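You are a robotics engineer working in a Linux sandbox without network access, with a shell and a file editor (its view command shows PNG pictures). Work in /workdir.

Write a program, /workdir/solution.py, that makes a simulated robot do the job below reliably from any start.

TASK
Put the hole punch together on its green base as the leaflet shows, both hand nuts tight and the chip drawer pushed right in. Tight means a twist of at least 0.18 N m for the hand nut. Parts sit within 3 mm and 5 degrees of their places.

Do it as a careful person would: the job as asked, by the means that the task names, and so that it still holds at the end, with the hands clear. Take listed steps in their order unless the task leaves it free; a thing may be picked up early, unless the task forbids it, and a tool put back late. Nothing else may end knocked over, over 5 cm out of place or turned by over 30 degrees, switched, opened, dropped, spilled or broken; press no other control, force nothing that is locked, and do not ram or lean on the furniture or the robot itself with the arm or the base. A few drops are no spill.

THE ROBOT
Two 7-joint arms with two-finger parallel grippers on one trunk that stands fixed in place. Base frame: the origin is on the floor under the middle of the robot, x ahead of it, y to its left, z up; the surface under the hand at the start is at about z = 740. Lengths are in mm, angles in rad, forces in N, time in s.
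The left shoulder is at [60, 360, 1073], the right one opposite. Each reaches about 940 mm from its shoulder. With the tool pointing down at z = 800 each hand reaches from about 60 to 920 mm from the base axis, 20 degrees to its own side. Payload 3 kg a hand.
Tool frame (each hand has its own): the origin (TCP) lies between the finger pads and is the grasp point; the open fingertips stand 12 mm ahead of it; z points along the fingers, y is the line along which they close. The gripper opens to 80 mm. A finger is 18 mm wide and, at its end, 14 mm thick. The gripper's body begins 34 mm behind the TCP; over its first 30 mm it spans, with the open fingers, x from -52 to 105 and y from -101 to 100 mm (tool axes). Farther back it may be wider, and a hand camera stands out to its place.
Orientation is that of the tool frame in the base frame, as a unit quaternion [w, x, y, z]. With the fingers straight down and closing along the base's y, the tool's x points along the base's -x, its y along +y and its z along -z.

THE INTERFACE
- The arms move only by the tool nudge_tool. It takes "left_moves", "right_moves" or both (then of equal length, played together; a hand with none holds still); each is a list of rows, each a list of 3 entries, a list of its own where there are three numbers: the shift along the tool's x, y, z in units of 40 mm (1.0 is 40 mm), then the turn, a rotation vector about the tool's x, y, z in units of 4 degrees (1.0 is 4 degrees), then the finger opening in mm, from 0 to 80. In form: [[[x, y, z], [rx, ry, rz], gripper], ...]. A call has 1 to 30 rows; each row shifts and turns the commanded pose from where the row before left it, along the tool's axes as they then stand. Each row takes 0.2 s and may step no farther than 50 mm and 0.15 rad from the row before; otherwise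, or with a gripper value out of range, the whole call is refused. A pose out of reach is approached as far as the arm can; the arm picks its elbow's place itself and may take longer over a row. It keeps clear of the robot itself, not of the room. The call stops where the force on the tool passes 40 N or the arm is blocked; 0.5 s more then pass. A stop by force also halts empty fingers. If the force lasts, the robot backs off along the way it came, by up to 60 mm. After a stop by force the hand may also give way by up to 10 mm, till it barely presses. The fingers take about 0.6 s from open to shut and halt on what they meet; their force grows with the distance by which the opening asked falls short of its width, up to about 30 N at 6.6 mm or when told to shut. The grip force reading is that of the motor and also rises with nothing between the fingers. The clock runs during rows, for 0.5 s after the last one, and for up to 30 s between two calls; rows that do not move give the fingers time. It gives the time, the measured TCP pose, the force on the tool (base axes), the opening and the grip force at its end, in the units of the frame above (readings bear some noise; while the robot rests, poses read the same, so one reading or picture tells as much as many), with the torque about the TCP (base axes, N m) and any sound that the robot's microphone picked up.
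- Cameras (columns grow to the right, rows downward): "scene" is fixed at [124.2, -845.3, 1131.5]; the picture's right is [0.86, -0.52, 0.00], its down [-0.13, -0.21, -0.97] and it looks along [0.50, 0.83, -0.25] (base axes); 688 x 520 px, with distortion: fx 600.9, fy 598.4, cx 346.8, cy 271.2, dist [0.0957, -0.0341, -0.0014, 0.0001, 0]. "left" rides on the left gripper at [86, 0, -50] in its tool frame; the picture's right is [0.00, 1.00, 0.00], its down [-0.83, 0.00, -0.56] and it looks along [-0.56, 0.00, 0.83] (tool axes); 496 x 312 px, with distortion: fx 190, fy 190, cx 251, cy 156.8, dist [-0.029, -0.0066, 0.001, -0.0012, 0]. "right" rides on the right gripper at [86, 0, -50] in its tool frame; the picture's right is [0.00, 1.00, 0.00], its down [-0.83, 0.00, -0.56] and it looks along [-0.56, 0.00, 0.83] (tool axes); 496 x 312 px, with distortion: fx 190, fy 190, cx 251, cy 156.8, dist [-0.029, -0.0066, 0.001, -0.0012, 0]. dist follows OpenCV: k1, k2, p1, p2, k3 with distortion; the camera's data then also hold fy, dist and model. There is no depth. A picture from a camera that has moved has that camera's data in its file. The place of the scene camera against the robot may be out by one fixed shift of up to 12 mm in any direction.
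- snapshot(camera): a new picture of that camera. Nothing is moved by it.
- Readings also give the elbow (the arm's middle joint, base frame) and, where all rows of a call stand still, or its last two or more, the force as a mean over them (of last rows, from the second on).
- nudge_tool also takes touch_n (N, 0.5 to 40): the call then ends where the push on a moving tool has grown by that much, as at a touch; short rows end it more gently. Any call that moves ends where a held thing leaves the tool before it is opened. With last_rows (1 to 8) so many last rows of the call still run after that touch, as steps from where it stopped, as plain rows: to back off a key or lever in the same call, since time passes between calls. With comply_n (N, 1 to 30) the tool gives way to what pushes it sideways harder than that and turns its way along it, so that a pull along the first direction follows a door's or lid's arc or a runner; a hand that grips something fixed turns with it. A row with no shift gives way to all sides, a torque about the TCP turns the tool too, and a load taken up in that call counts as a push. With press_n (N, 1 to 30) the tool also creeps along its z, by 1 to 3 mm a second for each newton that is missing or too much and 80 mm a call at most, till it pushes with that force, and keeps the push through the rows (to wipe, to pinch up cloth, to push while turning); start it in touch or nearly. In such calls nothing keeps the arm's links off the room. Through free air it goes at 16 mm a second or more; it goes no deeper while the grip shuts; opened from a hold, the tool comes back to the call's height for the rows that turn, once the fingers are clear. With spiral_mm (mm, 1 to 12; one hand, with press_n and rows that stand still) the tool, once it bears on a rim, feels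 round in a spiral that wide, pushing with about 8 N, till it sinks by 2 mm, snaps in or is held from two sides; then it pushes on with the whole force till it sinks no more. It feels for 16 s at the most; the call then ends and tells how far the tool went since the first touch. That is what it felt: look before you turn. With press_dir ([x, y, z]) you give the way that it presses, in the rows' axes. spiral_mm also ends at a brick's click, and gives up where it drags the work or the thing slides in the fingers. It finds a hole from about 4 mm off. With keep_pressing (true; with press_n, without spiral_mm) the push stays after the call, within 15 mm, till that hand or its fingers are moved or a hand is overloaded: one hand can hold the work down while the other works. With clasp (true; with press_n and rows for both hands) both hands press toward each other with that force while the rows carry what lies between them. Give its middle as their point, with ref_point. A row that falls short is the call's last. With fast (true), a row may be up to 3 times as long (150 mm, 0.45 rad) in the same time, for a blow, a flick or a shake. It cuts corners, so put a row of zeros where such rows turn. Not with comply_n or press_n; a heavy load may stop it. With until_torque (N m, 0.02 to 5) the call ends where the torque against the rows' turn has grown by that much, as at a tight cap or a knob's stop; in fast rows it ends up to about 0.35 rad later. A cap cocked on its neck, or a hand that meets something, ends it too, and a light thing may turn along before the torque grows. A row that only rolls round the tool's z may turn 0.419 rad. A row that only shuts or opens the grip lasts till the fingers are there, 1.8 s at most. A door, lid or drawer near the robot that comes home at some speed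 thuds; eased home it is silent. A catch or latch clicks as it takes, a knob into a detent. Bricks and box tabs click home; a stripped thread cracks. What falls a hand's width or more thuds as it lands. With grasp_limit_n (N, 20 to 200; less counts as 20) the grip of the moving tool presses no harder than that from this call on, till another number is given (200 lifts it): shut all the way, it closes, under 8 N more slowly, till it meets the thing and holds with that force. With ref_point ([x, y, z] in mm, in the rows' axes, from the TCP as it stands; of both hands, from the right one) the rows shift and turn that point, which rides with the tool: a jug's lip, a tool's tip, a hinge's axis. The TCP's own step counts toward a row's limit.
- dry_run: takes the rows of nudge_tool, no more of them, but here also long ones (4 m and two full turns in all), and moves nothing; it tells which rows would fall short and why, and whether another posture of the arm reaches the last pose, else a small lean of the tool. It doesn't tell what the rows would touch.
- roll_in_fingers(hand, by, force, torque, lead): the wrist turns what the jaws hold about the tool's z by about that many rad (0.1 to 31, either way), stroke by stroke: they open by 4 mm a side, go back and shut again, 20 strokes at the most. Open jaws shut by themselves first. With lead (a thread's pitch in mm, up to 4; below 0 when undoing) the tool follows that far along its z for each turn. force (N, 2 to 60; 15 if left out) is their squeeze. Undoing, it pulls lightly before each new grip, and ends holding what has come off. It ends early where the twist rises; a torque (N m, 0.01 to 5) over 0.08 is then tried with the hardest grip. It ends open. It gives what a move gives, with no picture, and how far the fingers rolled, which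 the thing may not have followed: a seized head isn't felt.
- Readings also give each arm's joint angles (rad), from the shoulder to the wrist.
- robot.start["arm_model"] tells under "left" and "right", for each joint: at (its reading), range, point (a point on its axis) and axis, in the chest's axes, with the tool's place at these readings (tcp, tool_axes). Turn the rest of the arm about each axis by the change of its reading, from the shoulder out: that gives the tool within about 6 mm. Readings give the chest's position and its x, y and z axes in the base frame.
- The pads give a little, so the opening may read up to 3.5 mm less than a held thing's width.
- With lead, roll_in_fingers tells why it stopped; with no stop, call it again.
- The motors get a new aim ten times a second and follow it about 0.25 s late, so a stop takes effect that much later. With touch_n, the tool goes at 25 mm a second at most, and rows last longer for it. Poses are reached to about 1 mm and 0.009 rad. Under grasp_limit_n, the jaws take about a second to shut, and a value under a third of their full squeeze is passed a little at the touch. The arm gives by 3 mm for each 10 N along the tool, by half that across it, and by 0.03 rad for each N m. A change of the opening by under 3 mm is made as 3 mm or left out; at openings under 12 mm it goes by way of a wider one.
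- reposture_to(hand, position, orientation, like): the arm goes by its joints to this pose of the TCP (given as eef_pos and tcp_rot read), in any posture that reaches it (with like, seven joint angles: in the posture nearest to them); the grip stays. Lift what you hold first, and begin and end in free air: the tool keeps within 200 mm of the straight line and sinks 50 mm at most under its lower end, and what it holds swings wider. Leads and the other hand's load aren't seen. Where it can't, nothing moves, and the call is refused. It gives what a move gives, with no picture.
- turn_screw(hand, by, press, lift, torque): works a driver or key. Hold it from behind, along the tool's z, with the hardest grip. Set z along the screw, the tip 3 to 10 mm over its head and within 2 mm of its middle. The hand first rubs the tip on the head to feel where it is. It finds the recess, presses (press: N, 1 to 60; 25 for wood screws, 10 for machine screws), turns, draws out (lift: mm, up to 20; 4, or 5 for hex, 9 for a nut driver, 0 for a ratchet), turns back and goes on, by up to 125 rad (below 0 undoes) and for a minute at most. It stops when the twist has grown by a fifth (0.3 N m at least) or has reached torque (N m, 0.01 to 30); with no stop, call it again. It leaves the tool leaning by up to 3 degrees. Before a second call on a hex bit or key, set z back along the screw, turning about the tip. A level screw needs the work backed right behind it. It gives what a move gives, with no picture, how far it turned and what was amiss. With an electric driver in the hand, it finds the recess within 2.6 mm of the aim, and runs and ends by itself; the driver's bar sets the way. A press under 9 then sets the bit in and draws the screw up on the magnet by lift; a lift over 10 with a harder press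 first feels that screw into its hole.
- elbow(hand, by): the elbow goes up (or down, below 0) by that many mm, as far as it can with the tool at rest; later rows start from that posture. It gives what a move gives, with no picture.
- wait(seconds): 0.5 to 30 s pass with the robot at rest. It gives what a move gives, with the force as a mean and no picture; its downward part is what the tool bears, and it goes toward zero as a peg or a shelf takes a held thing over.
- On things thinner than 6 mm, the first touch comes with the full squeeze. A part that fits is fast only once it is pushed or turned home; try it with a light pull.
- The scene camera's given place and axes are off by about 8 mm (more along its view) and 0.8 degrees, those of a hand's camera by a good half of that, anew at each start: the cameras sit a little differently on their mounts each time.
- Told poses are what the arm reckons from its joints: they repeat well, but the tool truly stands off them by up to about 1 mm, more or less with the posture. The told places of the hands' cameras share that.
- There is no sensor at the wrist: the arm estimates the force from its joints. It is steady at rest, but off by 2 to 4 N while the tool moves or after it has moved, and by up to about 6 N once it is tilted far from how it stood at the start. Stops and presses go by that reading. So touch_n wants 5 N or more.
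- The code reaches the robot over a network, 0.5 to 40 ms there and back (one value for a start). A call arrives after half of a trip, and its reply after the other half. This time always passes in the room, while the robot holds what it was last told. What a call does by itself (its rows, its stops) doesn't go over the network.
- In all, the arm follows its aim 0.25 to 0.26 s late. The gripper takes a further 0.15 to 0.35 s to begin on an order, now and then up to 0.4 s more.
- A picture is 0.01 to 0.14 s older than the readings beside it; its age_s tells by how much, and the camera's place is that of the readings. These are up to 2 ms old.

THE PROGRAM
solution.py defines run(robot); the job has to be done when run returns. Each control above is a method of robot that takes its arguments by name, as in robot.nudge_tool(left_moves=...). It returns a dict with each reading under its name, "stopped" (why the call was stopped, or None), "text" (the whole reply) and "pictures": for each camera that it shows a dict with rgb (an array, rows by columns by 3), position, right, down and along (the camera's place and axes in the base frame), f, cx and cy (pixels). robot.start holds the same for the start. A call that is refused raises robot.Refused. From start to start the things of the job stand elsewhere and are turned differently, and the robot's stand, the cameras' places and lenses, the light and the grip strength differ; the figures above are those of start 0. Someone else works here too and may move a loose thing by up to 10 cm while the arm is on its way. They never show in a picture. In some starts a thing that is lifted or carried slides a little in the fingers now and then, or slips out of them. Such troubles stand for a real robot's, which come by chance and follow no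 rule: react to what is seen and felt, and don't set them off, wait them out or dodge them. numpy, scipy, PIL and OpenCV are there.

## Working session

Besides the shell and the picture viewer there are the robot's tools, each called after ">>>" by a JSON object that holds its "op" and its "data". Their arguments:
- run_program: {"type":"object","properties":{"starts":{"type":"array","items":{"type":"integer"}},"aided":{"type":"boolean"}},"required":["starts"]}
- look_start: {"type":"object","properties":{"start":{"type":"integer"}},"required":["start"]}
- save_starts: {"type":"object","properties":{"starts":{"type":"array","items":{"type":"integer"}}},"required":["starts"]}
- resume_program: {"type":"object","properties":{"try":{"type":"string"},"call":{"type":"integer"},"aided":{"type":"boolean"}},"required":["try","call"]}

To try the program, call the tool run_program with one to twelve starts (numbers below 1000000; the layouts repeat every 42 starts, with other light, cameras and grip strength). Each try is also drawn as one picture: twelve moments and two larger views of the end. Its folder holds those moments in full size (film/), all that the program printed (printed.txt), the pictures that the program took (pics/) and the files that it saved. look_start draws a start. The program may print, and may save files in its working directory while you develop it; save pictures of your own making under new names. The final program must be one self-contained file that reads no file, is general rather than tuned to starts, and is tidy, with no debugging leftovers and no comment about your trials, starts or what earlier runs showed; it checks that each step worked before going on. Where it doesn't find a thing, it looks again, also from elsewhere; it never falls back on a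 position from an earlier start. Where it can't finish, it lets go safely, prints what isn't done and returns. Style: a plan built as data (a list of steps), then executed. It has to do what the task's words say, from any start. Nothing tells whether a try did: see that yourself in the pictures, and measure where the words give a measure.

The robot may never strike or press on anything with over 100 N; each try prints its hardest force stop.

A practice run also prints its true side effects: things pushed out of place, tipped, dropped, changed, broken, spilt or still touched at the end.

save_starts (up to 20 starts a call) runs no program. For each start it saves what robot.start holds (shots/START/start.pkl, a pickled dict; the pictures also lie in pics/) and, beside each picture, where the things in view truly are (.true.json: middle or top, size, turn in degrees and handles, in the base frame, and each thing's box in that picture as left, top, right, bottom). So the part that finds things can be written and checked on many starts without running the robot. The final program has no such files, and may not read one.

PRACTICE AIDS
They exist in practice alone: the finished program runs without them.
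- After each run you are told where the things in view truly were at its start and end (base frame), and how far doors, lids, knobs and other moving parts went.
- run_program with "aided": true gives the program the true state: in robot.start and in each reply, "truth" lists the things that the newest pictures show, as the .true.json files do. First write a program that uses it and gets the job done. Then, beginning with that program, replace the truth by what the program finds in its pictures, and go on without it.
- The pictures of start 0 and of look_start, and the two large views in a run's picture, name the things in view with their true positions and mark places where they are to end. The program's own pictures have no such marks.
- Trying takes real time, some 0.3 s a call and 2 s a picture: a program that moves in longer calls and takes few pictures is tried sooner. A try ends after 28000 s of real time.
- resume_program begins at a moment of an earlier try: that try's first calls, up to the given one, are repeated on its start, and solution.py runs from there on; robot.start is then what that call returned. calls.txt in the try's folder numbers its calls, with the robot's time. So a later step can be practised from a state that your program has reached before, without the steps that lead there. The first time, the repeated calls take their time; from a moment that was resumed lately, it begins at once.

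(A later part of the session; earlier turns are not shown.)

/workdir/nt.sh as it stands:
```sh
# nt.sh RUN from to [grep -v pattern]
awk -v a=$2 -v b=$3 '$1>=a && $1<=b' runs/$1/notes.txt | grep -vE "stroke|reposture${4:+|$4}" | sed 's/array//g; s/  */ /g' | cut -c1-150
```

View /workdir/v/a.png

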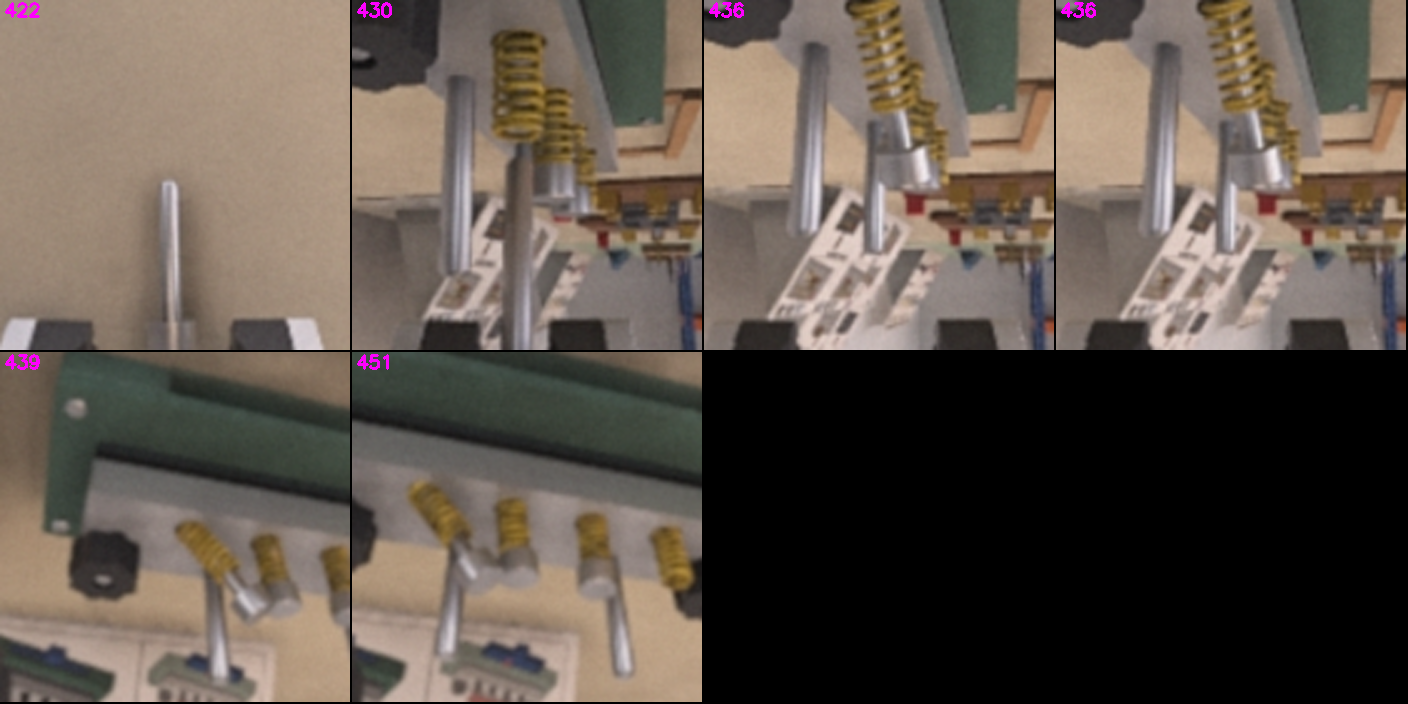

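```bash
cd /workdir && cat src/55_plan.py
```

```text
# ---------------------------------------------------------------- ways to take and give

@dataclass
class Grip:
    """A family of ways to hold a part that lies with a certain tilt.

    The pads' lowest corner reaches past the anchor by the bite. In each list the first is the best.
    Its use is to "fit" the part, to "lift" it to a better place only, or to "drag" it a little way.
    """
    kind: Kind
    tilt: float
    use: str
    anchors: list
    width: float
    bites: tuple
    yaws: tuple
    pitches: tuple = (0, 15, -15, 30, -30)
    cost: float = 0.0


def either(*values):
    """Each of the values with either sign."""
    return list(dict.fromkeys(sign * value for value in values for sign in (1, -1)))


def askew(yaws, *angles):
    return [yaw + angle for angle in either(*angles) for yaw in yaws]


ALONG, ACROSS = (90, 270), (0, 180)
GRIPS = [
    Grip(DIE, 0, "fit", [(x, 0, 6) for x in either(0, 10, 20)], 44, (9, 4.7), ACROSS),
    Grip(DIE, 0, "drag", [(x, 0, 6) for x in either(40, 70, 80)], 44, (9, 4.7), ACROSS, either(0, 15)),
    Grip(SPACER, 0, "fit", [(0, 0, 5)], 20, (8, 3.9), (90,)),
    Grip(GUIDE, 0, "fit", [(0, 0, 18)], 44, (5.8,), ACROSS, (0,)),
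    Grip(GUIDE, 0, "drag", [(x, 0, 18) for x in either(75)], 44, (5.8,), ACROSS, (0,)),
    Grip(NUT, 0, "fit", [(0, 0, 16)], 30, (10, 6, 3.5), (90,)),
    Grip(NUT, 90, "lift", [(0, 0, 8)], 30, (10,), ALONG, (45, 35)),
    Grip(SPRING, 0, "fit", [(0, 0, 26)], 12, (12, 7), (90,)),
    Grip(SPRING, 0, "lift", [(0, y, 26) for y in either(5, 7.5)], 12, (14, 7), (90,), cost=1),
    Grip(SPRING, 90, "fit", [(0, 0, 21), (0, 0, 5)], 12, (4.3, 3), ALONG, (35, 42, 28, 50)),
    Grip(SPRING, 90, "lift", [(0, 0, z) for z in (13, 21, 5, 27, -1, 30, -4)], 12, (4.3, 3), ALONG, either(0, 15, 30, 45)),
    Grip(SPRING, 90, "lift", [(x, 0, 13) for x in either(0, 5, 8, 11)], 26, (4.3,), ACROSS, either(0, 15, 28), cost=1),
    Grip(SPRING, 90, "lift", [(x, 0, 13) for x in either(0, 8, 11)], 28, (4.3,), askew(ACROSS, 12), either(0, 15, 28), cost=3),
    Grip(SPRING, 90, "lift", [(0, 0, z) for z in (13, 19, 7)], 24, (4.3,), askew(ALONG, 22, 45), either(0, 15, 30), cost=4),
    Grip(PIN, 0, "fit", [(0, 0, 49)], 14, (12, 7), (90,)),
    Grip(PIN, 90, "fit", [(0, 0, 44.5)], 14, (5.5, 4), ALONG, (35, 42, 28, 50, 21)),
    Grip(PIN, 90, "lift", [(0, 0, z) for z in (44.5, 40, 50)], 14, (5.5, 4, 2), ALONG),
    Grip(PIN, 90, "lift", [(0, 0, z) for z in (27, 20, 12)], 6, (3.6, 2.3, 1.2), ALONG, cost=1),
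    Grip(PIN, 90, "lift", [(0, 0, 44.5)], 17, (5.5, 4), askew(ALONG, 18, 36), either(0, 15, 30), cost=2),
    Grip(PIN, 90, "lift", [(x, 0, 24.5) for x in either(0, 4)], 50, (4.2, 3), ACROSS, either(0, 15), cost=3),
    Grip(PIN, 90, "lift", [(x, 0, 24.5) for x in either(0, 3)], 51, (4.2, 3), askew(ACROSS, 9, 18), either(0, 15), cost=4),
    Grip(PIN, 90, "lift", [(x, 7, 44.5) for x in either(0, 4, 7, 10)], 9, (4, 7, 10), ACROSS, either(0, 14, 28), cost=3),
    Grip(PIN, 90, "lift", [(x, 7, 44.5) for x in either(4, 7, 10)], 11, (4, 7, 10), askew(ACROSS, 10), either(0, 14, 28), cost=5),
    Grip(PIN, 180, "lift", [(0, 0, 44.5)], 14, (3.5,), (90,), either(42)),
    Grip(BAR, 0, "fit", [(0, 0, 38)], 35, (20, 14), range(0, 360, 30)),
    Grip(DRAWER, 0, "fit", [(0, -33, 16), (0, -37, 16)], 24, (13.5,), ALONG),
]
TURNS = np.array([spin(Z, yaw) for yaw in range(0, 360, 15)])
PLAYS = {6.0: 0.0, 4.0: 0.8, 2.5: 2.5}
PLAYS_TO_LET_GO = {**PLAYS, 1.4: 3.5}
ROOM_COSTS = np.array([np.inf, 7, 3, 1, 0, 0])


@dataclass
class Hold:
    """Where the tool is in the frame of the part."""
    tool: np.ndarray
    width: float
    cost: float
    use: str


@dataclass
class Stance:
    """A hand at one end of a transfer; 'choice' tells which of the offered poses it is."""
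    hand: Hand
    tool: np.ndarray
    joints: np.ndarray
    opening: float
    cost: float
    choice: int


@dataclass
class Transfer:
    thing: Thing
    hold: Hold
    take: Stance
    give: Stance
    goal: np.ndarray


def squared(thing):
    """The thing stood straight if it nearly is; a lying round thing is rolled until its x is level."""
    axis, pose = thing.pose[:3, 2], thing.pose
    if thing.tilt < (5 if thing.kind.round else 1.5):
        pose = nudged(pose, np.r_[0, 0, 0, turn_vector(swing(axis, Z))], thing.kind.middle)
    elif thing.kind.round and 45 < thing.tilt < 135:
        across = unit(np.cross(Z, axis))
        pose = pose_of(pose[:3, 3], [across, np.cross(axis, across), axis])
    return Thing(thing.kind, pose, thing.support)


def rolls_of(thing):
    """The poses that are all the same to a round thing that stands."""
    return thing.pose @ TURNS if thing.kind.round and not 45 < thing.tilt < 135 else thing.pose[None]


def between_pads(points, width):
    """Whether these points in the tool's frame give both pads enough to bear on."""
    across = points[(np.abs(points[:, 0]) < 8) & (points[:, 2] < 11), 1]
    return len(across) > 3 and min(across.max(), -across.min()) > 0.3 * width - 1


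@functools.cache
def holds(kind, lie, uses):
    """The holds for these uses on a part that lies with that tilt, the cheapest first."""
    tilt = 90 * round(lie / 90)
    upward = spin(X, -lie if tilt == 90 else tilt)
    own, found = Solids([(np.eye(4), kind.solids)]), []
    for grip in (grip for grip in GRIPS if grip.kind is kind and grip.tilt == tilt and grip.use in uses):
        for anchor, bite, yaw, pitch in itertools.product(grip.anchors, grip.bites, grip.yaws, grip.pitches):
            corner = 12 * np.cos(np.radians(pitch)) + 9.5 * abs(np.sin(np.radians(pitch)))
            tool = shift(*anchor) @ upward @ spin(Z, yaw) @ shift(z=corner - bite) @ spin(Y, pitch) @ DOWN
            cost = grip.anchors.index(anchor) / 2 + 2 * grip.bites.index(bite) + abs(pitch - grip.pitches[0]) / 12
            if (grip.use != "lift" or between_pads(apply(inverse(tool), kind.points), grip.width)) \
                    and own.gaps(apply(tool, fingers(grip.width + 6))).min() > 0.4:
                found.append(Hold(tool, grip.width, grip.cost + cost, grip.use))
    return sorted(found, key=lambda hold: hold.cost)


def stances(hands, tools, width, relief, plays=PLAYS):
    """For each hand that can stand at one of these poses: its best stance. Where it has missed before costs more."""
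    choices = np.flatnonzero(tools[:, 2, 2] < -0.42)
    room = np.full(len(choices), len(MARGINS))
    for points in (fingers(width), BODY):
        room = np.minimum(room, relief.room(spread_over(tools[choices], points)))
        choices, room = choices[room > 0], room[room > 0]
    costs = np.array([cost + ROOM_COSTS[np.minimum(room, relief.room(spread_over(tools[choices], fingers(width + 2 * play))))]
                      for play, cost in plays.items()])
    usable = np.isfinite(costs.min(axis=0))
    choices, costs, best = choices[usable], costs[:, usable], {}
    for hand in hands if len(choices) else ():
        joints, slack = hand.arm.postures(tools[choices])
        arms = forearms(hand.arm, joints)
        across = -np.sign(hand.arm.shoulder[1]) * arms[:, :len(BALL), 1].mean(axis=1)
        totals = costs.min(axis=0) + 9 * (0.5 - slack).clip(0) + (across / 100).clip(0) + 0.3 * np.abs(joints[:, 4])
        for miss in hand.misses:
            totals += 4 * (np.abs(tools[choices] - miss) < [0.4, 0.4, 0.4, 12]).all(axis=(1, 2))
        totals[(slack < 0.08) | (across > 260) | (relief.room(arms) < len(MARGINS) - 1)] = np.inf
        i = totals.argmin()
        if np.isfinite(totals[i]):
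            opening = width + 2 * list(plays)[costs[:, i].argmin()]
            best[hand] = Stance(hand, tools[choices[i]], joints[i], opening, totals[i], choices[i])
    return best


def letting_go(goals, kind, hold, height=0.0):
    """The tool's poses for leaving a part at these goals: high enough to keep the fingers off the ground."""
    tools = goals @ hold.tool
    ground = spread_over(goals, kind.points)[..., 2].min(axis=1)
    lowest = spread_over(tools, fingers(hold.width)[fingers(0)[:, 2] > 11])[..., 2].min(axis=1)
    tools[:, 2, 3] += np.maximum(height, ground + 1.2 - lowest)
    return tools


def transfer(hands, thing, goals, relief, uses, height=0.0):
    """The cheapest way to take the thing to one of the goals, if there is any."""
    thing, best = squared(thing), None
    poses = rolls_of(thing)
    for hold in holds(thing.kind, round(thing.tilt), uses):
        if hold.cost + 0.7 > cost_of(best):
            break
        takes = stances(hands, poses @ hold.tool, hold.width, relief)
        if not takes:
            continue
        gives = stances(takes, letting_go(goals, thing.kind, hold, height), hold.width, relief, PLAYS_TO_LET_GO)
        ways = [Transfer(Thing(thing.kind, poses[takes[hand].choice]), hold, takes[hand], give, goals[give.choice])
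                for hand, give in gives.items()]
        best = min([best, *ways], key=cost_of)
    return best


def cost_of(way):
    return way.hold.cost + way.take.cost + way.give.cost if way else 99.0


def likes_of(kind, seat):
    """The poses at which a part fills a seat."""
    flipped = [seat @ shift(z=26) @ spin(X, 180) @ TURNS] if kind is SPRING else []
    return np.concatenate([seat @ TURNS, *flipped]) if kind.round else seat[None]


def free_places(kind, tilt, base, relief):
    """Resting poses on bare table in front of the base and beside it, the most open and handy first."""
    rest = resting(kind, tilt, 0)
    rests = rest[None] if kind.round and not tilt else TURNS[::2] @ rest
    spots = apply(base.pose, np.mgrid[-300:301:25, -250:1:25, 0:1].reshape(3, -1).T)[:, :2]
    places = np.concatenate([shift(*spot) @ rests for spot in spots])
    clearings = relief.clearings(spread_over(places, kind.core[:60]))
    merits = np.minimum(clearings, 55) - 0.15 * np.linalg.norm(places[:, :2, 3] - [480, 0], axis=1)
    order = np.argsort(-merits)
    return places[order[clearings[order] > 20]]


def lift_aside(hands, thing, tilt, base, relief, onward):
    """A transfer to a free place, and its cost together with that of going onward from there."""
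    places = free_places(thing.kind, tilt, base, relief)
    best, upright = (np.inf, None), thing.kind.round and not tilt
    for _ in range(6):
        way = len(places) and transfer(hands, thing, likes_of(thing.kind, places[0]) if upright else places[:30],
                                       relief, ("fit", "lift"))
        if not way:
            break
        later = onward(Thing(thing.kind, way.goal))
        best = min(best, (cost_of(way) + later, way), key=lambda pair: pair[0])
        if later < 3.5:
            break
        turned = np.linalg.norm(turn_vector(places @ inverse(way.goal)), axis=1) > 40
        places = places[(np.linalg.norm(places[:, :3, 3] - way.goal[:3, 3], axis=1) > 90) | turned & (not upright)]
    return best


def drag_aside(hands, thing, relief, onward):
    """A short level shift of the thing, and its cost together with that of going onward from there."""
    best = np.inf, None
    for x, y in ((0, 25), (0, -25), (0, 45), (0, -45), (60, 0), (-60, 0)):
        passed = np.array([thing.pose @ shift(x * share, y * share) for share in (0.3, 0.65, 1)])
        if relief.room(spread_over(passed, thing.kind.points) + 3 * Z).min() > 0:
            way = transfer(hands, thing, passed[-1:], relief, ("drag",))
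            if way:
                best = min(best, (cost_of(way) + onward(Thing(thing.kind, way.goal)) + 3, way), key=lambda pair: pair[0])
    return best
```

```bash
cd /workdir && cat src/35_hand.py src/40_fit.py src/50_room.py
```

```text
# ---------------------------------------------------------------- hands

def rows_for(step, opening):
    """The fewest rows that make this step of the tool."""
    way, turn = step[:3, 3].round(3), turn_vector(step).round(3)
    most = 8.2 if way.any() or turn[:2].any() else 23
    count = int(max(1, np.ceil(np.linalg.norm(way) / 48), np.ceil(np.linalg.norm(turn) / most)))
    return [[(apply(spin(turn, -done / count), way) / count / 40).tolist(), (turn / count / 4).tolist(), float(opening)]
            for done in range(count)]


class Hand:
    """One arm with its gripper and camera. Its load is what it holds, in the tool's frame."""

    def __init__(self, robot, side):
        start = robot.start
        self.robot, self.side = robot, side
        self.arm = Kinematics(start["arm_model"][side], pose_of(start["chest position"], start["chest axes"]))
        self.offset, self.opening, self.load, self.misses = np.eye(4), 80.0, None, []
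        self.read(start)
        picture = start["pictures"][side]
        self.mount = self.told_mount = inverse(self.told) @ pose_of(picture["position"], [picture[k] for k in ("right", "down", "along")])
        self.learn_table([View(picture, self)])

    @property
    def pose(self):
        return self.offset @ self.told

    def learn_table(self, views):
        upper = np.concatenate([tints(view.rgb[:200:4, ::4]).reshape(-1, 3) for view in views])
        self.table_tint = commonest(upper, [0.02, 0.02, 0.3])

    def read(self, reply):
        w, x, y, z = reply[self.side + "_tcp_rot"]
        self.told = pose_of(reply[self.side + "_eef_pos"], Rotation.from_quat([x, y, z, w]).as_matrix().T)
        self.joints = np.array(reply[self.side + "_joint angles"])
        self.width = reply[self.side + "_width"]
        self.force = np.array(reply[self.side + "_wrist_force"])  #D
        self.torque = np.array(reply[self.side + "_ft_torque"])  #D
        self.stopped = reply["stopped"] or ""
        if self.load and (self.width < 2 or "left the tool" in self.stopped):
            note("LOST", self.load.kind.name, self.pose[:3, 3], self.width, self.stopped[:80])  #D
            self.load = None

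    def follow(self, path, openings=None, **options):
        """Runs through these poses; tells whether nothing stopped the hand."""
        legs = zip([self.pose, *path], path, openings or itertools.repeat(self.opening))
        rows = [row for start, end, opening in legs for row in rows_for(inverse(start) @ end, opening)]
        for first in range(0, len(rows), 30):
            self.read(self.robot.nudge_tool(**{self.side + "_moves": rows[first:first + 30]}, **options))
            if self.stopped:
                return False
        return True

    def slide(self, target, stride=40.0, **options):
        return self.follow(interpolate(self.pose, target, stride), **options)

    def ease(self, target):
        """A small correction, made by way of a little hop because the joints stick."""
        self.follow([shift(z=4) @ target, target, target])

    def feel_in(self, inward):
        """Presses gently that way and circles until the load sinks into its hole."""
        self.follow([self.pose], press_n=7, spiral_mm=3, press_dir=(inward @ self.pose[:3, :3]).tolist())

    def twist(self, degrees, torque, pitch):
        """Turns what lies between the fingers down its thread; tells whether it took that torque."""
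        self.read(self.robot.roll_in_fingers(hand=self.side, by=np.radians(degrees).item(), force=40, torque=torque, lead=pitch))
        return "torque asked for" in self.stopped

    def roll_to(self, pose):
        """Opens, and only then rolls to the heading of that pose."""
        self.follow([self.pose, self.pose @ spin(Z, wrapped(heading(self.pose) - heading(pose)))])

    def rise(self, height):
        return self.slide(shift(z=height) @ self.pose, 15)

    def grip(self, opening):
        self.opening = opening
        self.follow([self.pose])

    def reposture(self, target, joints):
        x, y, z, w = Rotation.from_matrix(target[:3, :3]).as_quat()
        try:
            self.read(self.robot.reposture_to(hand=self.side, position=target[:3, 3].tolist(),
                                              orientation=[w, x, y, z], like=joints.tolist()))
        except self.robot.Refused:
            return False
        return not self.stopped

    def look(self):
        return View(self.robot.snapshot(camera=self.side)["pictures"][self.side], self)


# ---------------------------------------------------------------- fitting shapes to pictures

class Outline:
    """A thing's visible outline in one view, with the edges that the picture has near it."""

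    def __init__(self, view, kind, pose, blockers, reach):
        self.view = view
        eye = view.camera[:3, 3]
        points, tangents, first, second = kind.edges.transpose(1, 0, 2)
        toward = unit(apply(inverse(pose), eye) - points)
        facing = [(normals * toward).sum(axis=1) > 0 for normals in (first, second)]
        keep = np.flatnonzero(np.where(kind.rim, facing[1], facing[0] != facing[1]))
        outward = unit(np.cross(tangents, toward))
        outward *= np.sign((outward * (first + second * ~kind.rim[:, None])).sum(axis=1, keepdims=True))
        pixels = view.project(apply(pose, points))
        keep = keep[view.shows(pixels)[keep]]
        lifted = apply(pose, (points + 0.6 * np.where(kind.rim[:, None], second, outward))[keep])
        keep = keep[~(blockers.crossed(lifted, eye) | Solids([(pose, kind.solids)]).crossed(lifted, eye))]
        self.points, self.anchors, self.kept = points[keep], pixels[keep], keep
        if not len(keep):
            return
        along, across = (view.project(apply(pose, self.points + 0.2 * d[keep])) - self.anchors for d in (tangents, outward))
        along = unit(along)
        self.normals = unit(across - along * (across * along).sum(axis=1, keepdims=True))
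        self.find_edges(along, kind.edge_colours[keep], reach)

    def find_edges(self, along, colours, reach):
        """Along each normal: where the picture has edges, and how much each looks like the thing's own."""
        steps = np.arange(-reach - 2, reach + 2.1, 0.5)
        lines = self.anchors[:, None] + steps[:, None] * self.normals[:, None]
        shades = sum(sample(self.view.shades(), lines + side * along[:, None]) for side in (-0.8, 0, 0.8)) / 3
        slope = np.linalg.norm(shades[:, 2:] - shades[:, :-2], axis=2)
        before, peak, after = slope[:, 2:-4], slope[:, 3:-3], slope[:, 4:-2]
        self.offsets = steps[4:-4] + 0.25 * np.clip((before - after) / (before - 2 * peak + after - 1e-9), -1, 1)
        contrast = peak / (shades[:, 4:-4, 0] + 0.3)
        own = np.zeros(lines.shape[:2])
        for colour in set(colours):
            own[colours == colour] = self.view.likeness(colour, lines[colours == colour])
        inside, outside = np.maximum(own[:, :-8], own[:, 1:-7]), own[:, 8:]
        self.strengths = ((peak > before) & (peak >= after)) * contrast ** 2 / (contrast ** 2 + 0.05 ** 2)
        self.strengths *= (0.1 + 0.9 * inside) * (1 - 0.6 * outside) * self.view.shows(lines[:, 4:-4])

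    def shifts(self, in_camera):
        """How far each outline point moves along its normal with the thing at another pose."""
        return ((self.view.pixels(apply(in_camera, self.points)) - self.anchors) * self.normals).sum(axis=1)

    def pull(self, shifts, blur):
        """The way from each outline point to the edges near it, and the trust in it."""
        gaps = self.offsets - shifts[:, None]
        weights = self.strengths * np.exp(-0.5 * (gaps / blur) ** 2)
        sharpened = weights ** 2
        return (sharpened * gaps).sum(axis=1) / (sharpened.sum(axis=1) + 1e-9), weights.max(axis=1)


def nudged(pose, change, about=(0, 0, 0)):
    """The pose shifted by change[:3] and turned by change[3:] about one of its own points."""
    centre = apply(pose, about)
    return shift(*(centre + change[:3])) @ spin(change[3:6]) @ shift(*-centre) @ pose


def settle(trace, spread, reaches):
    """The values that lay outlines best on their edges, and the share of the outlines that lies on edges.

    trace(values, reach) gives pairs of an outline and a function that tells, for any values,
    the pose of its thing in its camera. The values stay within about their spread.
    """
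    spread = np.array(spread, float)
    values, probes = np.zeros(len(spread)), 0.01 * np.eye(len(spread))[spread > 0]
    for reach in reaches:
        traced = [(outline, pose) for outline, pose in trace(values, reach) if len(outline.points)]
        if not traced:
            return values, 0.0
        slopes = np.concatenate([np.transpose([outline.shifts(pose(values + probe)) - outline.shifts(pose(values))
                                               for probe in probes]) for outline, pose in traced]) / 0.01
        for blur in np.geomspace(reach / 2, max(0.6, reach / 6), 5):
            gaps, trust = np.hstack([outline.pull(outline.shifts(pose(values)), blur) for outline, pose in traced])
            weighted, stiffness = slopes.T * trust / blur ** 2, spread[spread > 0] ** -2
            values[spread > 0] += np.linalg.solve(weighted @ slopes + np.diag(stiffness),
                                                  weighted @ gaps - stiffness * values[spread > 0])
    return values, trust.mean()


def fit(thing, views, others, spread, reaches=(6, 3, 2), frame=None):
    """The thing moved to where the views show it; the spread counts in a frame, or else about its middle."""
    blockers = solids_of(others)
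    frame = shift(*thing.middle) if frame is None else frame

    def pose(values):
        return frame @ nudged(np.eye(4), values) @ inverse(frame) @ thing.pose

    def trace(values, reach):
        return [(Outline(view, thing.kind, pose(values), blockers, reach),
                 lambda v, back=inverse(view.camera): back @ pose(v)) for view in views]

    values, support = settle(trace, spread, reaches)
    return Thing(thing.kind, pose(values), support)


def calibrate(base, views):
    """Finds the base, each camera's place on its gripper and each arm's offset, all at once.

    The base ties the views together; the finger pads, fully open, tie the camera to the tool.
    """
    hands = list(dict.fromkeys(view.hand for view in views))
    nothing = solids_of([])
    pad_views = []
    for hand in hands:
        own = [view for view in views if view.hand is hand]
        pad_views.append(copy.copy(own[0]))
        pad_views[-1].raw = np.mean([view.raw for view in own], axis=0)
        pad_views[-1].maps = {"open": np.ones(own[0].raw.shape[:2], np.float32)}

    def mounting(values, hand):
        change = values[6 + 9 * hands.index(hand):][:9]
        return shift(*change[6:]), hand.told_mount @ nudged(np.eye(4), change)

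    def base_in_camera(values, view):
        offset, mount = mounting(values, view.hand)
        return inverse(offset @ view.told @ mount) @ nudged(base.pose, values)

    def adopt(values):
        for hand in hands:
            hand.offset, hand.mount = mounting(values, hand)
        for view in views:
            view.maps.pop("open", None)

    def trace(values, reach):
        adopt(values)
        traced = [(Outline(view, BASE, nudged(base.pose, values), nothing, reach),
                   lambda v, view=view: base_in_camera(v, view)) for view in views]
        return traced + [(Outline(view, PADS, view.tool, nothing, reach),
                          lambda v, view=view: inverse(mounting(v, view.hand)[1])) for view in pad_views if reach < 10]

    spread = [20, 20, 0, 0, 0, 10] + [5, 5, 10, 0.7, 0.7, 0.7, 0.35, 0.35, 0.35] * len(hands)
    values, support = settle(trace, spread, (16, 10, 6, 6, 3, 2))
    adopt(values)
    return Thing(BASE, nudged(base.pose, values), support)


# ---------------------------------------------------------------- room to move

def skin(solids, pitch):
    """Points on the faces of these solids."""
    points = np.concatenate([solid.filling(pitch) for solid in solids])
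    return points[Solids([(np.eye(4), solids)]).gaps(points) > -0.1]


BODY = skin([box((-21, 21), (-103, 103), (-47, -33)), box((-33, 33), (-103, 103), (-110, -47)),
             box((-54, -28), (-20, 20), (-83, -45)), box((77, 113), (-20, 20), (-86, -45)),
             box((30, 95), (-12, 12), (-135, -72)), rod(0, 0, 100, (-170, -110))], 7)
FINGER = skin([box((-9.5, 9.5), (0, 15.5), (-4, 12)), box((-10, 10), (0, 21), (-13, -4)),
               box((-11, 11), (0, 27), (-36, -13))], 2.5)
BALL = unit(skin([box((-1, 1), (-1, 1), (-1, 1))], 0.6))


def fingers(opening):
    finger = FINGER + Y * opening / 2
    return np.concatenate([finger, finger * [1, -1, 1]])


def spread_over(poses, points):
    return points @ poses[:, :3, :3].transpose(0, 2, 1) + poses[:, None, :3, 3]


def forearms(arm, joints):
    """Points on the wrist and the forearm, for each posture."""
    points = arm.forward(joints)[1]
    elbow, wrist = points[:, None, 3], points[:, None, 5]
    return np.concatenate([wrist + share * (elbow - wrist) + radius * BALL
                           for share, radius in ((0, 80), (0.2, 75), (0.45, 60), (0.7, 60))], axis=1)


class Relief:
    """The height of what stands on the table, widened by each of the margins."""
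    LOW, SIZE = np.array([200, -800]), np.array([1000, 1600])

    def __init__(self, things):
        self.tops = np.zeros((*self.SIZE, len(MARGINS)), np.float32)
        for thing in things:
            corner, tops = thing.tops
            low, high = np.maximum(corner - self.LOW, 0), np.minimum(corner - self.LOW + tops.shape[:2], self.SIZE)
            if (high > low).all():
                window = self.tops[low[0]:high[0], low[1]:high[1]]
                skip = low - corner + self.LOW
                np.maximum(window, tops[skip[0]:, skip[1]:][:len(window), :window.shape[1]], out=window)

    def shortfall(self, points):
        """For each set of points and each margin: how far the set would have to rise to be clear."""
        cells = (points[..., :2] - self.LOW + 0.5).astype(int).clip(0, self.SIZE - 1)
        return (self.tops[cells[..., 0], cells[..., 1]] - np.float32(points[..., 2:] - TABLE)).max(axis=-2)

    def room(self, points):
        """For each set of points: how many of the margins it keeps."""
        return (self.shortfall(points) < 0).sum(axis=-1)

    def clearings(self, points):
        """For each set of points: its least level distance from anything that stands on the table."""
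        free = ndimage.distance_transform_edt(self.tops[::4, ::4, 1] <= 0) * 4
        cells = ((points[..., :2] - self.LOW) / 4 + 0.5).astype(int).clip(0, np.array(free.shape) - 1)
        return free[cells[..., 0], cells[..., 1]].min(axis=-1)


def arch(start, end, points, relief, winding=0):
    """A path from start to end that takes the tool's points over everything in between."""
    line = np.array([start, *interpolate(start, end, 35, winding)])
    level = (line[:, 2, 3] + relief.shortfall(spread_over(line, points))[:, -1]).max() + 12
    line[:, 2, 3] = line[:, 2, 3].clip(level)
    return [*interpolate(start, line[0], 35), *line, line[-1], *interpolate(line[-1], end, 25), end]
```

```bash
cd /workdir && for s in 1 3 4 5 7 8 27 29 41; do echo "== $s"; grep -E "FREE|LOST|get rid|feel|look_for|no longer|UNFIN|END" runs/033_start$s/notes.txt | sed 's/array//g; s/  */ /g' | cut -c1-120; done; cat bias.py
```

```text
== 1
151 LOST hand nut [ 656.9 -227.7 800.4] 0.0 stopped in row 3 (right hand): the held thing left the tool; the commanded p
401 LOST pin [588.2 27. 879.6] 0.0 stopped in row 16 (right hand): the held thing left the tool; the commanded pose
533 END real 1204 s, in calls 900 s
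== 3
432 LOST pin [422.9 59.2 789. ] 0.0 stopped in row 2 (left hand): the held thing left the tool; the commanded pose i
620 look_for pin
654 look_for pin
742 END real 2029 s, in calls 1386 s
== 4
361 in hand 0.22 FREE(0.14) [ 5.2 0.4 -2.6] [-0.4 1.9 0.4]
366 get rid
368 LOST pin [582.4 9.4 881.5] 0.0 stopped in row 13 (left hand): the held thing left the tool; the commanded pose 
497 END real 1177 s, in calls 883 s
== 5
419 LOST spring [638.1 -41.2 871.9] 0.0 stopped in row 6 (right hand): the held thing left the tool; the commanded pose 
578 get rid
607 END real 1382 s, in calls 1026 s
== 7
389 feel 44.2 [ 2.8 0. -44.2] [1.6 1.3 1.9] it sank and bears again, or is held from two sides; the comm
509 END real 1161 s, in calls 862 s
== 8
494 END real 1181 s, in calls 883 s
== 27
428 feel 44.7 [ -0.3 1.9 -44.7] [ 0.4 -0.3 0.3] it sank and bears again, or is held from two sides; the comm
503 END real 1246 s, in calls 907 s
== 29
430 in hand 0.24 FREE(0.13) [4.2 0.1 0.2] [ 0.1 2.6 -0.2]
433 get rid
526 in hand 0.79 FREE(0.56) [-1.6 0. -0.1] [-0. -1.8 -0. ]
529 get rid
544 in hand 0.80 FREE(0.59) [-1.6 0.2 -0.1] [-0.2 -2.1 -0.2]
547 get rid
576 END real 1343 s, in calls 979 s
== 41
123 LOST pin [705.1 122.3 843.6] 0.0 stopped in row 5 (left hand): the held thing left the tool; the commanded pose i
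428 feel 46.2 [ 2.2 0.2 -46.2] [-1.8 0.8 7.2] 
531 END real 1236 s, in calls 955 s
import sys,glob,re,pickle,numpy as np
from scipy.spatial.transform import Rotation
np.set_printoptions(precision=2,suppress=True,linewidth=200)
def vec(s): return np.array(s.replace(',',' ').split(),float)
rows={}
for d in sorted(g for p in sys.argv[2:] for g in glob.glob('runs/'+p+'_*')):
    try: L=pickle.load(open(d+'/log.pkl','rb'))
    except Exception: continue
    N=[l for l in open(d+'/notes.txt') if l[0].isdigit()]
    for l,k in zip(N,N[1:]):
        n=int(l.split()[0])
        if 'MOVE' in l: cur=l; side='left' if ' left ' in l else 'right'; first=None
        if 'in hand' in l: ih=vec(re.findall(r'\[(.*?)\]',l)[0]); sup=float(l.split()[3])
        if 'correction' in l: co=vec(re.findall(r'\[(.*?)\]',l)[0])
        if ' off ' in l: off=vec(re.findall(r'\[(.*?)\]',l)[0])
        if 'TRUE' in l and 'insert' in k and 'MOVE '+sys.argv[1] in cur:
            t,e=map(vec,re.findall(r'\[(.*?)\]',l)[:2])
            r=next(x[2] for x in L[n::-1] if side+'_tcp_rot' in x[2]); w,x,y,z=r[side+'_tcp_rot']; R=Rotation.from_quat([x,y,z,w]).as_matrix()
            s=R[:,1]*[1,1,0]; s/=np.linalg.norm(s); a=R[:,0]*[1,1,0]; a/=np.linalg.norm(a)
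            B=np.array([a,s,[0,0,1]]); pitch=np.degrees(np.arccos(-R[2,2]))
            row=np.r_[B@(t-e),B@co,B@off,ih,pitch,float(k.split()[2]),float(l.split()[-1])]
            rows.setdefault(pitch>20,[]).append(row)
            print(d[5:],n,side[0],'T-e',row[:3].round(1),'corr',row[3:6].round(1),'off',row[6:9].round(1),'hand',ih,'p%.0f'%pitch,'->',k.split()[2],'t',l.split()[-1])
for k,v in rows.items():
    v=np.array(v); v=v[np.abs(v[:,0])<3]; print(k,len(v),'\n median',np.median(v,axis=0),'\n mean',v.mean(0),'\n sd',v.std(0))
    for i in (0,1): print('  axis',i,'sd T-e',v[:,i].std().round(2),'sd T-e+corr',(v[:,i]+v[:,3+i]).std().round(2),'half',(v[:,i]+v[:,3+i]/2).std().round(2))
```

```bash
cd /workdir && sh nt.sh 033_start29 420 576 "sits spring|sits pin" ; echo; sh nt.sh 033_start5 560 607 "sits spring|sits pin"
```

```text
422 refit pin 0.37 [432.7 30.7 745.3] [ 0.2 -1. 0. ] tilt 84
424 at grip [ 0.5 -0.4 -0.4] 
425 width 12.5 [ 1.4 -1.6 0.7]
430 in hand 0.24 FREE(0.13) [4.2 0.1 0.2] [ 0.1 2.6 -0.2]
430 off [ 1.1 -2.7 2.8] 2.5
431 off [ 0.4 -0.3 -0.3] 0.3
431 TRUE [570.0, -2.0, 847.0] est [569.7 -2. 847.9] yaw 74.0 tilt 1
432 insert 7.7 of 34.0 [-0.1 -0.7 -7.7] [-0.6 -1.4 -0.5] the force on the tool changed by as much as was asked; the c
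433 get rid
441 refit pin 0.37 [454. -5. 745.3] [-0.5 -4.1 -0.8] tilt 84
441 TRUE [454.0, -5.0, 745.0] est [454. -5. 745.3] yaw -55.0 tilt 84
448 MOVE pin fit left [454. -5. 745.3] -> [569.9 -2.3 779. ] w 14 26.0 26.0 cost 1 1 3
453 refit pin 0.39 [453.8 -5.2 745.3] [-0.3 -0.2 -0. ] tilt 84
455 at grip [-0.5 0.2 -0.3] 
456 width 12.5 [ 0.2 -2.1 -0.6]
461 in hand 0.20 [1.5 0.7 1.7] [-0.6 0. 0.5]
461 off [-0.3 -0.7 0. ] 0.1
462 off [ 0.4 0.2 -0.2] 0.1
462 TRUE [570.0, -2.0, 847.0] est [569.5 -2.5 847.8] yaw 60.0 tilt 1
463 insert 34.1 of 34.0 [ 0.5 -0.3 -34.1] [-0.6 -1.3 -0.7] 
466 TRUE [571.0, -1.0, 804.0] est [569.9 -2.3 803.6] yaw 63.0 tilt 2
473 MOVE pin fit left [330.6 25.7 745.3] -> [569.7 -98.3 779. ] w 14 26.0 26.0 cost 1 1 5
480 refit pin 0.37 [330.5 26.5 745.3] [-0.1 0.8 0. ] tilt 84
482 at grip [-0.1 0. -0.3] 
483 width 12.5 [-0.2 -2.4 -2.3]
486 in hand 0.25 [1.6 1.2 1.8] [-1.1 0. 1. ]
486 off [-0.2 0.3 -0.9] 0.1
486 TRUE [570.0, -99.0, 849.0] est [569.9 -98.7 848.6] yaw 45.0 tilt 0
487 insert 34.1 of 34.0 [ 0.3 0.4 -34.1] [ 0.6 -1.8 0.4] 
490 TRUE [570.0, -98.0, 804.0] est [569.7 -98.3 803.6] yaw 45.0 tilt 0
497 STEP slip the press bar over the posts
497 MOVE press bar fit left [666.9 -36.4 759. ] -> [569.8 -50.3 828. ] w 35 47.0 47.0 cost 0 0 0
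501 refit press bar 0.23 [665.8 -36.6 759. ] [-1.1 -0.2 -0. ] tilt 0
503 at grip [ 0.1 -0.2 0. ] 
504 width 34.6 [-0.9 -0.8 -1.6]
507 in hand 0.53 [ 0.6 -0.1 0.4] [0.2 0.7 0.2]
507 correction 0.36 [ 0.3 0.6 -0.2]
507 off [ 0.1 0.7 -0.8] 0.8
509 in hand 0.54 [ 0.6 -0.1 0.4] [0.2 0.7 0.2]
509 correction 0.39 [ 0.2 0.4 -0.3]
509 off [-0.8 -0.1 -0.4] 0.0
510 off [ 0.7 -0.4 0.3] 0.1
511 off [-0.8 0.3 0.3] 0.0
511 TRUE [578.0, -50.0, 872.0] est [577.4 -50.1 871.3] yaw -91.0 tilt 1
512 insert 24.7 of 25.0 [ -0.7 0.1 -24.7] [-0.8 -1.9 -0.9] 
515 sits press bar 0.31 [577.2 -50. 846.4] [ 0.6 0.3 -0.6] tilt 0
515 TRUE [577.0, -50.0, 847.0] est [576.6 -50.3 847. ] yaw -90.0 tilt 1
515 STEP start the chip drawer in its slot
515 MOVE chip drawer fit right [ 452.8 -444.2 747.9] -> [527.8 -50.3 741.7] w 24 36.0 36.0 cost 0 0 0
519 refit chip drawer 0.31 [ 452.2 -444.2 747.9] [-0.6 -0. 0. ] tilt 0
521 at grip [-0. -0.1 -0.1] 
522 width 23.4 [-0.3 -1.6 1.4]
526 in hand 0.79 FREE(0.56) [-1.6 0. -0.1] [-0. -1.8 -0. ]
526 off [-2. 0.3 2.3] 2.1
527 off [ 0.4 0.6 -0.8] 0.5
527 TRUE [484.0, -50.0, 748.0] est [484.1 -50.5 749.9] yaw -90.0 tilt 0
528 insert 6.0 of 44.0 [6. 0.2 0. ] [-0.8 -0.6 1.2] the force on the tool changed by as much as was asked; the 
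529 get rid
535 refit chip drawer 0.39 [429.7 -49.7 747.9] [-1.3 0.1 -0.9] tilt 0
535 TRUE [429.0, -50.0, 748.0] est [429.7 -49.7 747.9] yaw -90.0 tilt 0
535 MOVE chip drawer fit left [429.7 -49.7 747.9] -> [527.8 -50.3 741.7] w 24 36.0 36.0 cost 0 0 1
538 refit chip drawer 0.46 [429.7 -49.5 748. ] [0. 0.2 0.1] tilt 0
540 at grip [ 0.8 -0.3 1. ] 
541 width 23.4 [-0.3 -2. 0.6]
544 in hand 0.80 FREE(0.59) [-1.6 0.2 -0.1] [-0.2 -2.1 -0.2]
544 off [-0.9 -0.2 -2.9] 2.3
545 off [ 0.5 0.3 -0.5] 0.0
545 TRUE [483.0, -50.0, 750.0] est [484. -50.3 750.1] yaw -90.0 tilt 0
546 insert 6.4 of 44.0 [ 6.4 -0.3 -0.3] [-0.4 -1.7 -1.2] the force on the tool changed by as much as was asked; the c
547 get rid
555 refit chip drawer 0.41 [404.8 -50.3 747.9] [-0.8 0.4 -1.2] tilt 0
555 TRUE [404.0, -50.0, 748.0] est [404.8 -50.3 747.9] yaw -120.0 tilt 0
555 MOVE chip drawer fit left [404.8 -50.3 747.9] -> [527.8 -50.3 741.7] w 24 36.0 36.0 cost 0 0 4
557 refit chip drawer 0.41 [404.8 -50.2 748. ] [-0. 0.1 0. ] tilt 0
559 at grip [ 0.2 0.1 -0.2] 
560 width 23.4 [-0.7 -1.9 0. ]
563 in hand 0.59 [ 0. -0.8 0.4] [-0.5 -0.2 0.2]
563 off [ 1.4 1.6 -0.5] 0.2
564 off [-0.7 -0.3 0. ] 0.1
564 TRUE [484.0, -50.0, 749.0] est [484.9 -50. 749.6] yaw -91.0 tilt 0
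565 insert 44.6 of 44.0 [44.6 0. 0.4] [ 0.2 -1.9 -0.6] 
568 sits chip drawer 0.36 [528.7 -49.9 749.7] [0.4 0.4 0. ] tilt 3
568 TRUE [528.0, -50.0, 750.0] est [528.3 -50.3 749.7] yaw -90.0 tilt 2
568 STEP push the chip drawer right in
568 push 4.0500330831383735
570 pushed 0.05119985703670428 [-8.2 -1.2 -0.7] 
573 drawer 0.5559337270973287 [-0. -0.6 -0.2]
573 TRUE [558.0, -50.0, 750.0] est [558.3 -50.3 750. ] yaw -90.0 tilt 0
576 END real 1343 s, in calls 979 s

562 in hand 0.42 [-0.2 -0. -0.2] [ 0.4 -0. 0. ]
562 correction 0.58 [-0.2 -0.2 0.2]
562 off [-0.1 0.4 0.6] 0.6
562 TRUE [676.0, 49.0, 872.0] est [676.4 48.7 871.9] yaw -90.0 tilt 0
563 insert 24.6 of 25.0 [ -0.2 -0.2 -24.6] [ 0.6 -0.4 1.1] 
566 sits press bar 0.16 [675.9 48.8 847.1] [-0.3 -0.5 0.1] tilt 0
566 TRUE [676.0, 49.0, 847.0] est [676.3 49.4 847. ] yaw -90.0 tilt 0
566 STEP start the chip drawer in its slot
566 MOVE chip drawer fit right [ 541.5 -409.9 748. ] -> [627.5 49.5 741.7] w 24 36.0 36.0 cost 0 0 1
569 refit chip drawer 0.41 [ 541.7 -409.2 748. ] [ 0.1 0.7 -0. ] tilt 0
571 at grip [-0. -0.2 -0.7] 
572 width 23.5 [ 1.7 -1.2 3. ]
575 in hand 0.60 [0.2 0.4 1. ] [-0.1 0.6 -0.2]
575 off [-0.8 0.5 1. ] 0.4
576 off [0.2 0. 0.8] 0.3
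576 TRUE [584.0, 50.0, 749.0] est [583.9 49.6 749.3] yaw -90.0 tilt 1
577 insert 4.4 of 44.0 [ 4.4 0.7 -0.3] [-0.2 -0.9 0.3] the force on the tool changed by as much as was asked; the 
578 get rid
585 refit chip drawer 0.33 [504.3 -0.9 748. ] [-0.5 -0.3 -0.4] tilt 0
585 TRUE [507.0, 1.0, 748.0] est [504.3 -0.9 748. ] yaw 120.0 tilt 0
585 MOVE chip drawer fit left [504.3 -0.9 748. ] -> [627.5 49.5 741.7] w 24 36.0 36.0 cost 0 0 1
589 refit chip drawer 0.36 [504.6 -0.2 748. ] [0.3 0.7 0. ] tilt 0
591 at grip [0.6 0.1 0.5] 
592 width 23.5 [ 0.9 -0.3 2.1]
596 in hand 0.61 [-0. -0. -0.1] [ 0.1 -0.2 -0. ]
596 off [-0.9 -0.6 -1. ] 0.1
597 off [-0.2 -0.1 -0.2] 0.1
597 TRUE [583.0, 50.0, 750.0] est [584.1 49.6 749.8] yaw -90.0 tilt 0
598 insert 43.8 of 44.0 [43.8 0.5 -0.4] [-1.7 -1.2 0.5] 
601 sits chip drawer 0.38 [626.1 49.7 750.1] [-1.8 0.3 0.4] tilt 2
601 TRUE [626.0, 50.0, 750.0] est [628. 49.5 749.7] yaw -90.0 tilt 2
601 STEP push the chip drawer right in
601 push 0.03682170709925011
603 pushed -0.011095373413451947 [-10.6 -1.1 1.5] 
606 drawer 0.5490673471538802 [-0.3 0.3 -0.1]
606 TRUE [658.0, 50.0, 750.0] est [658. 49.4 750. ] yaw -90.0 tilt 0
607 END real 1382 s, in calls 1026 s
```

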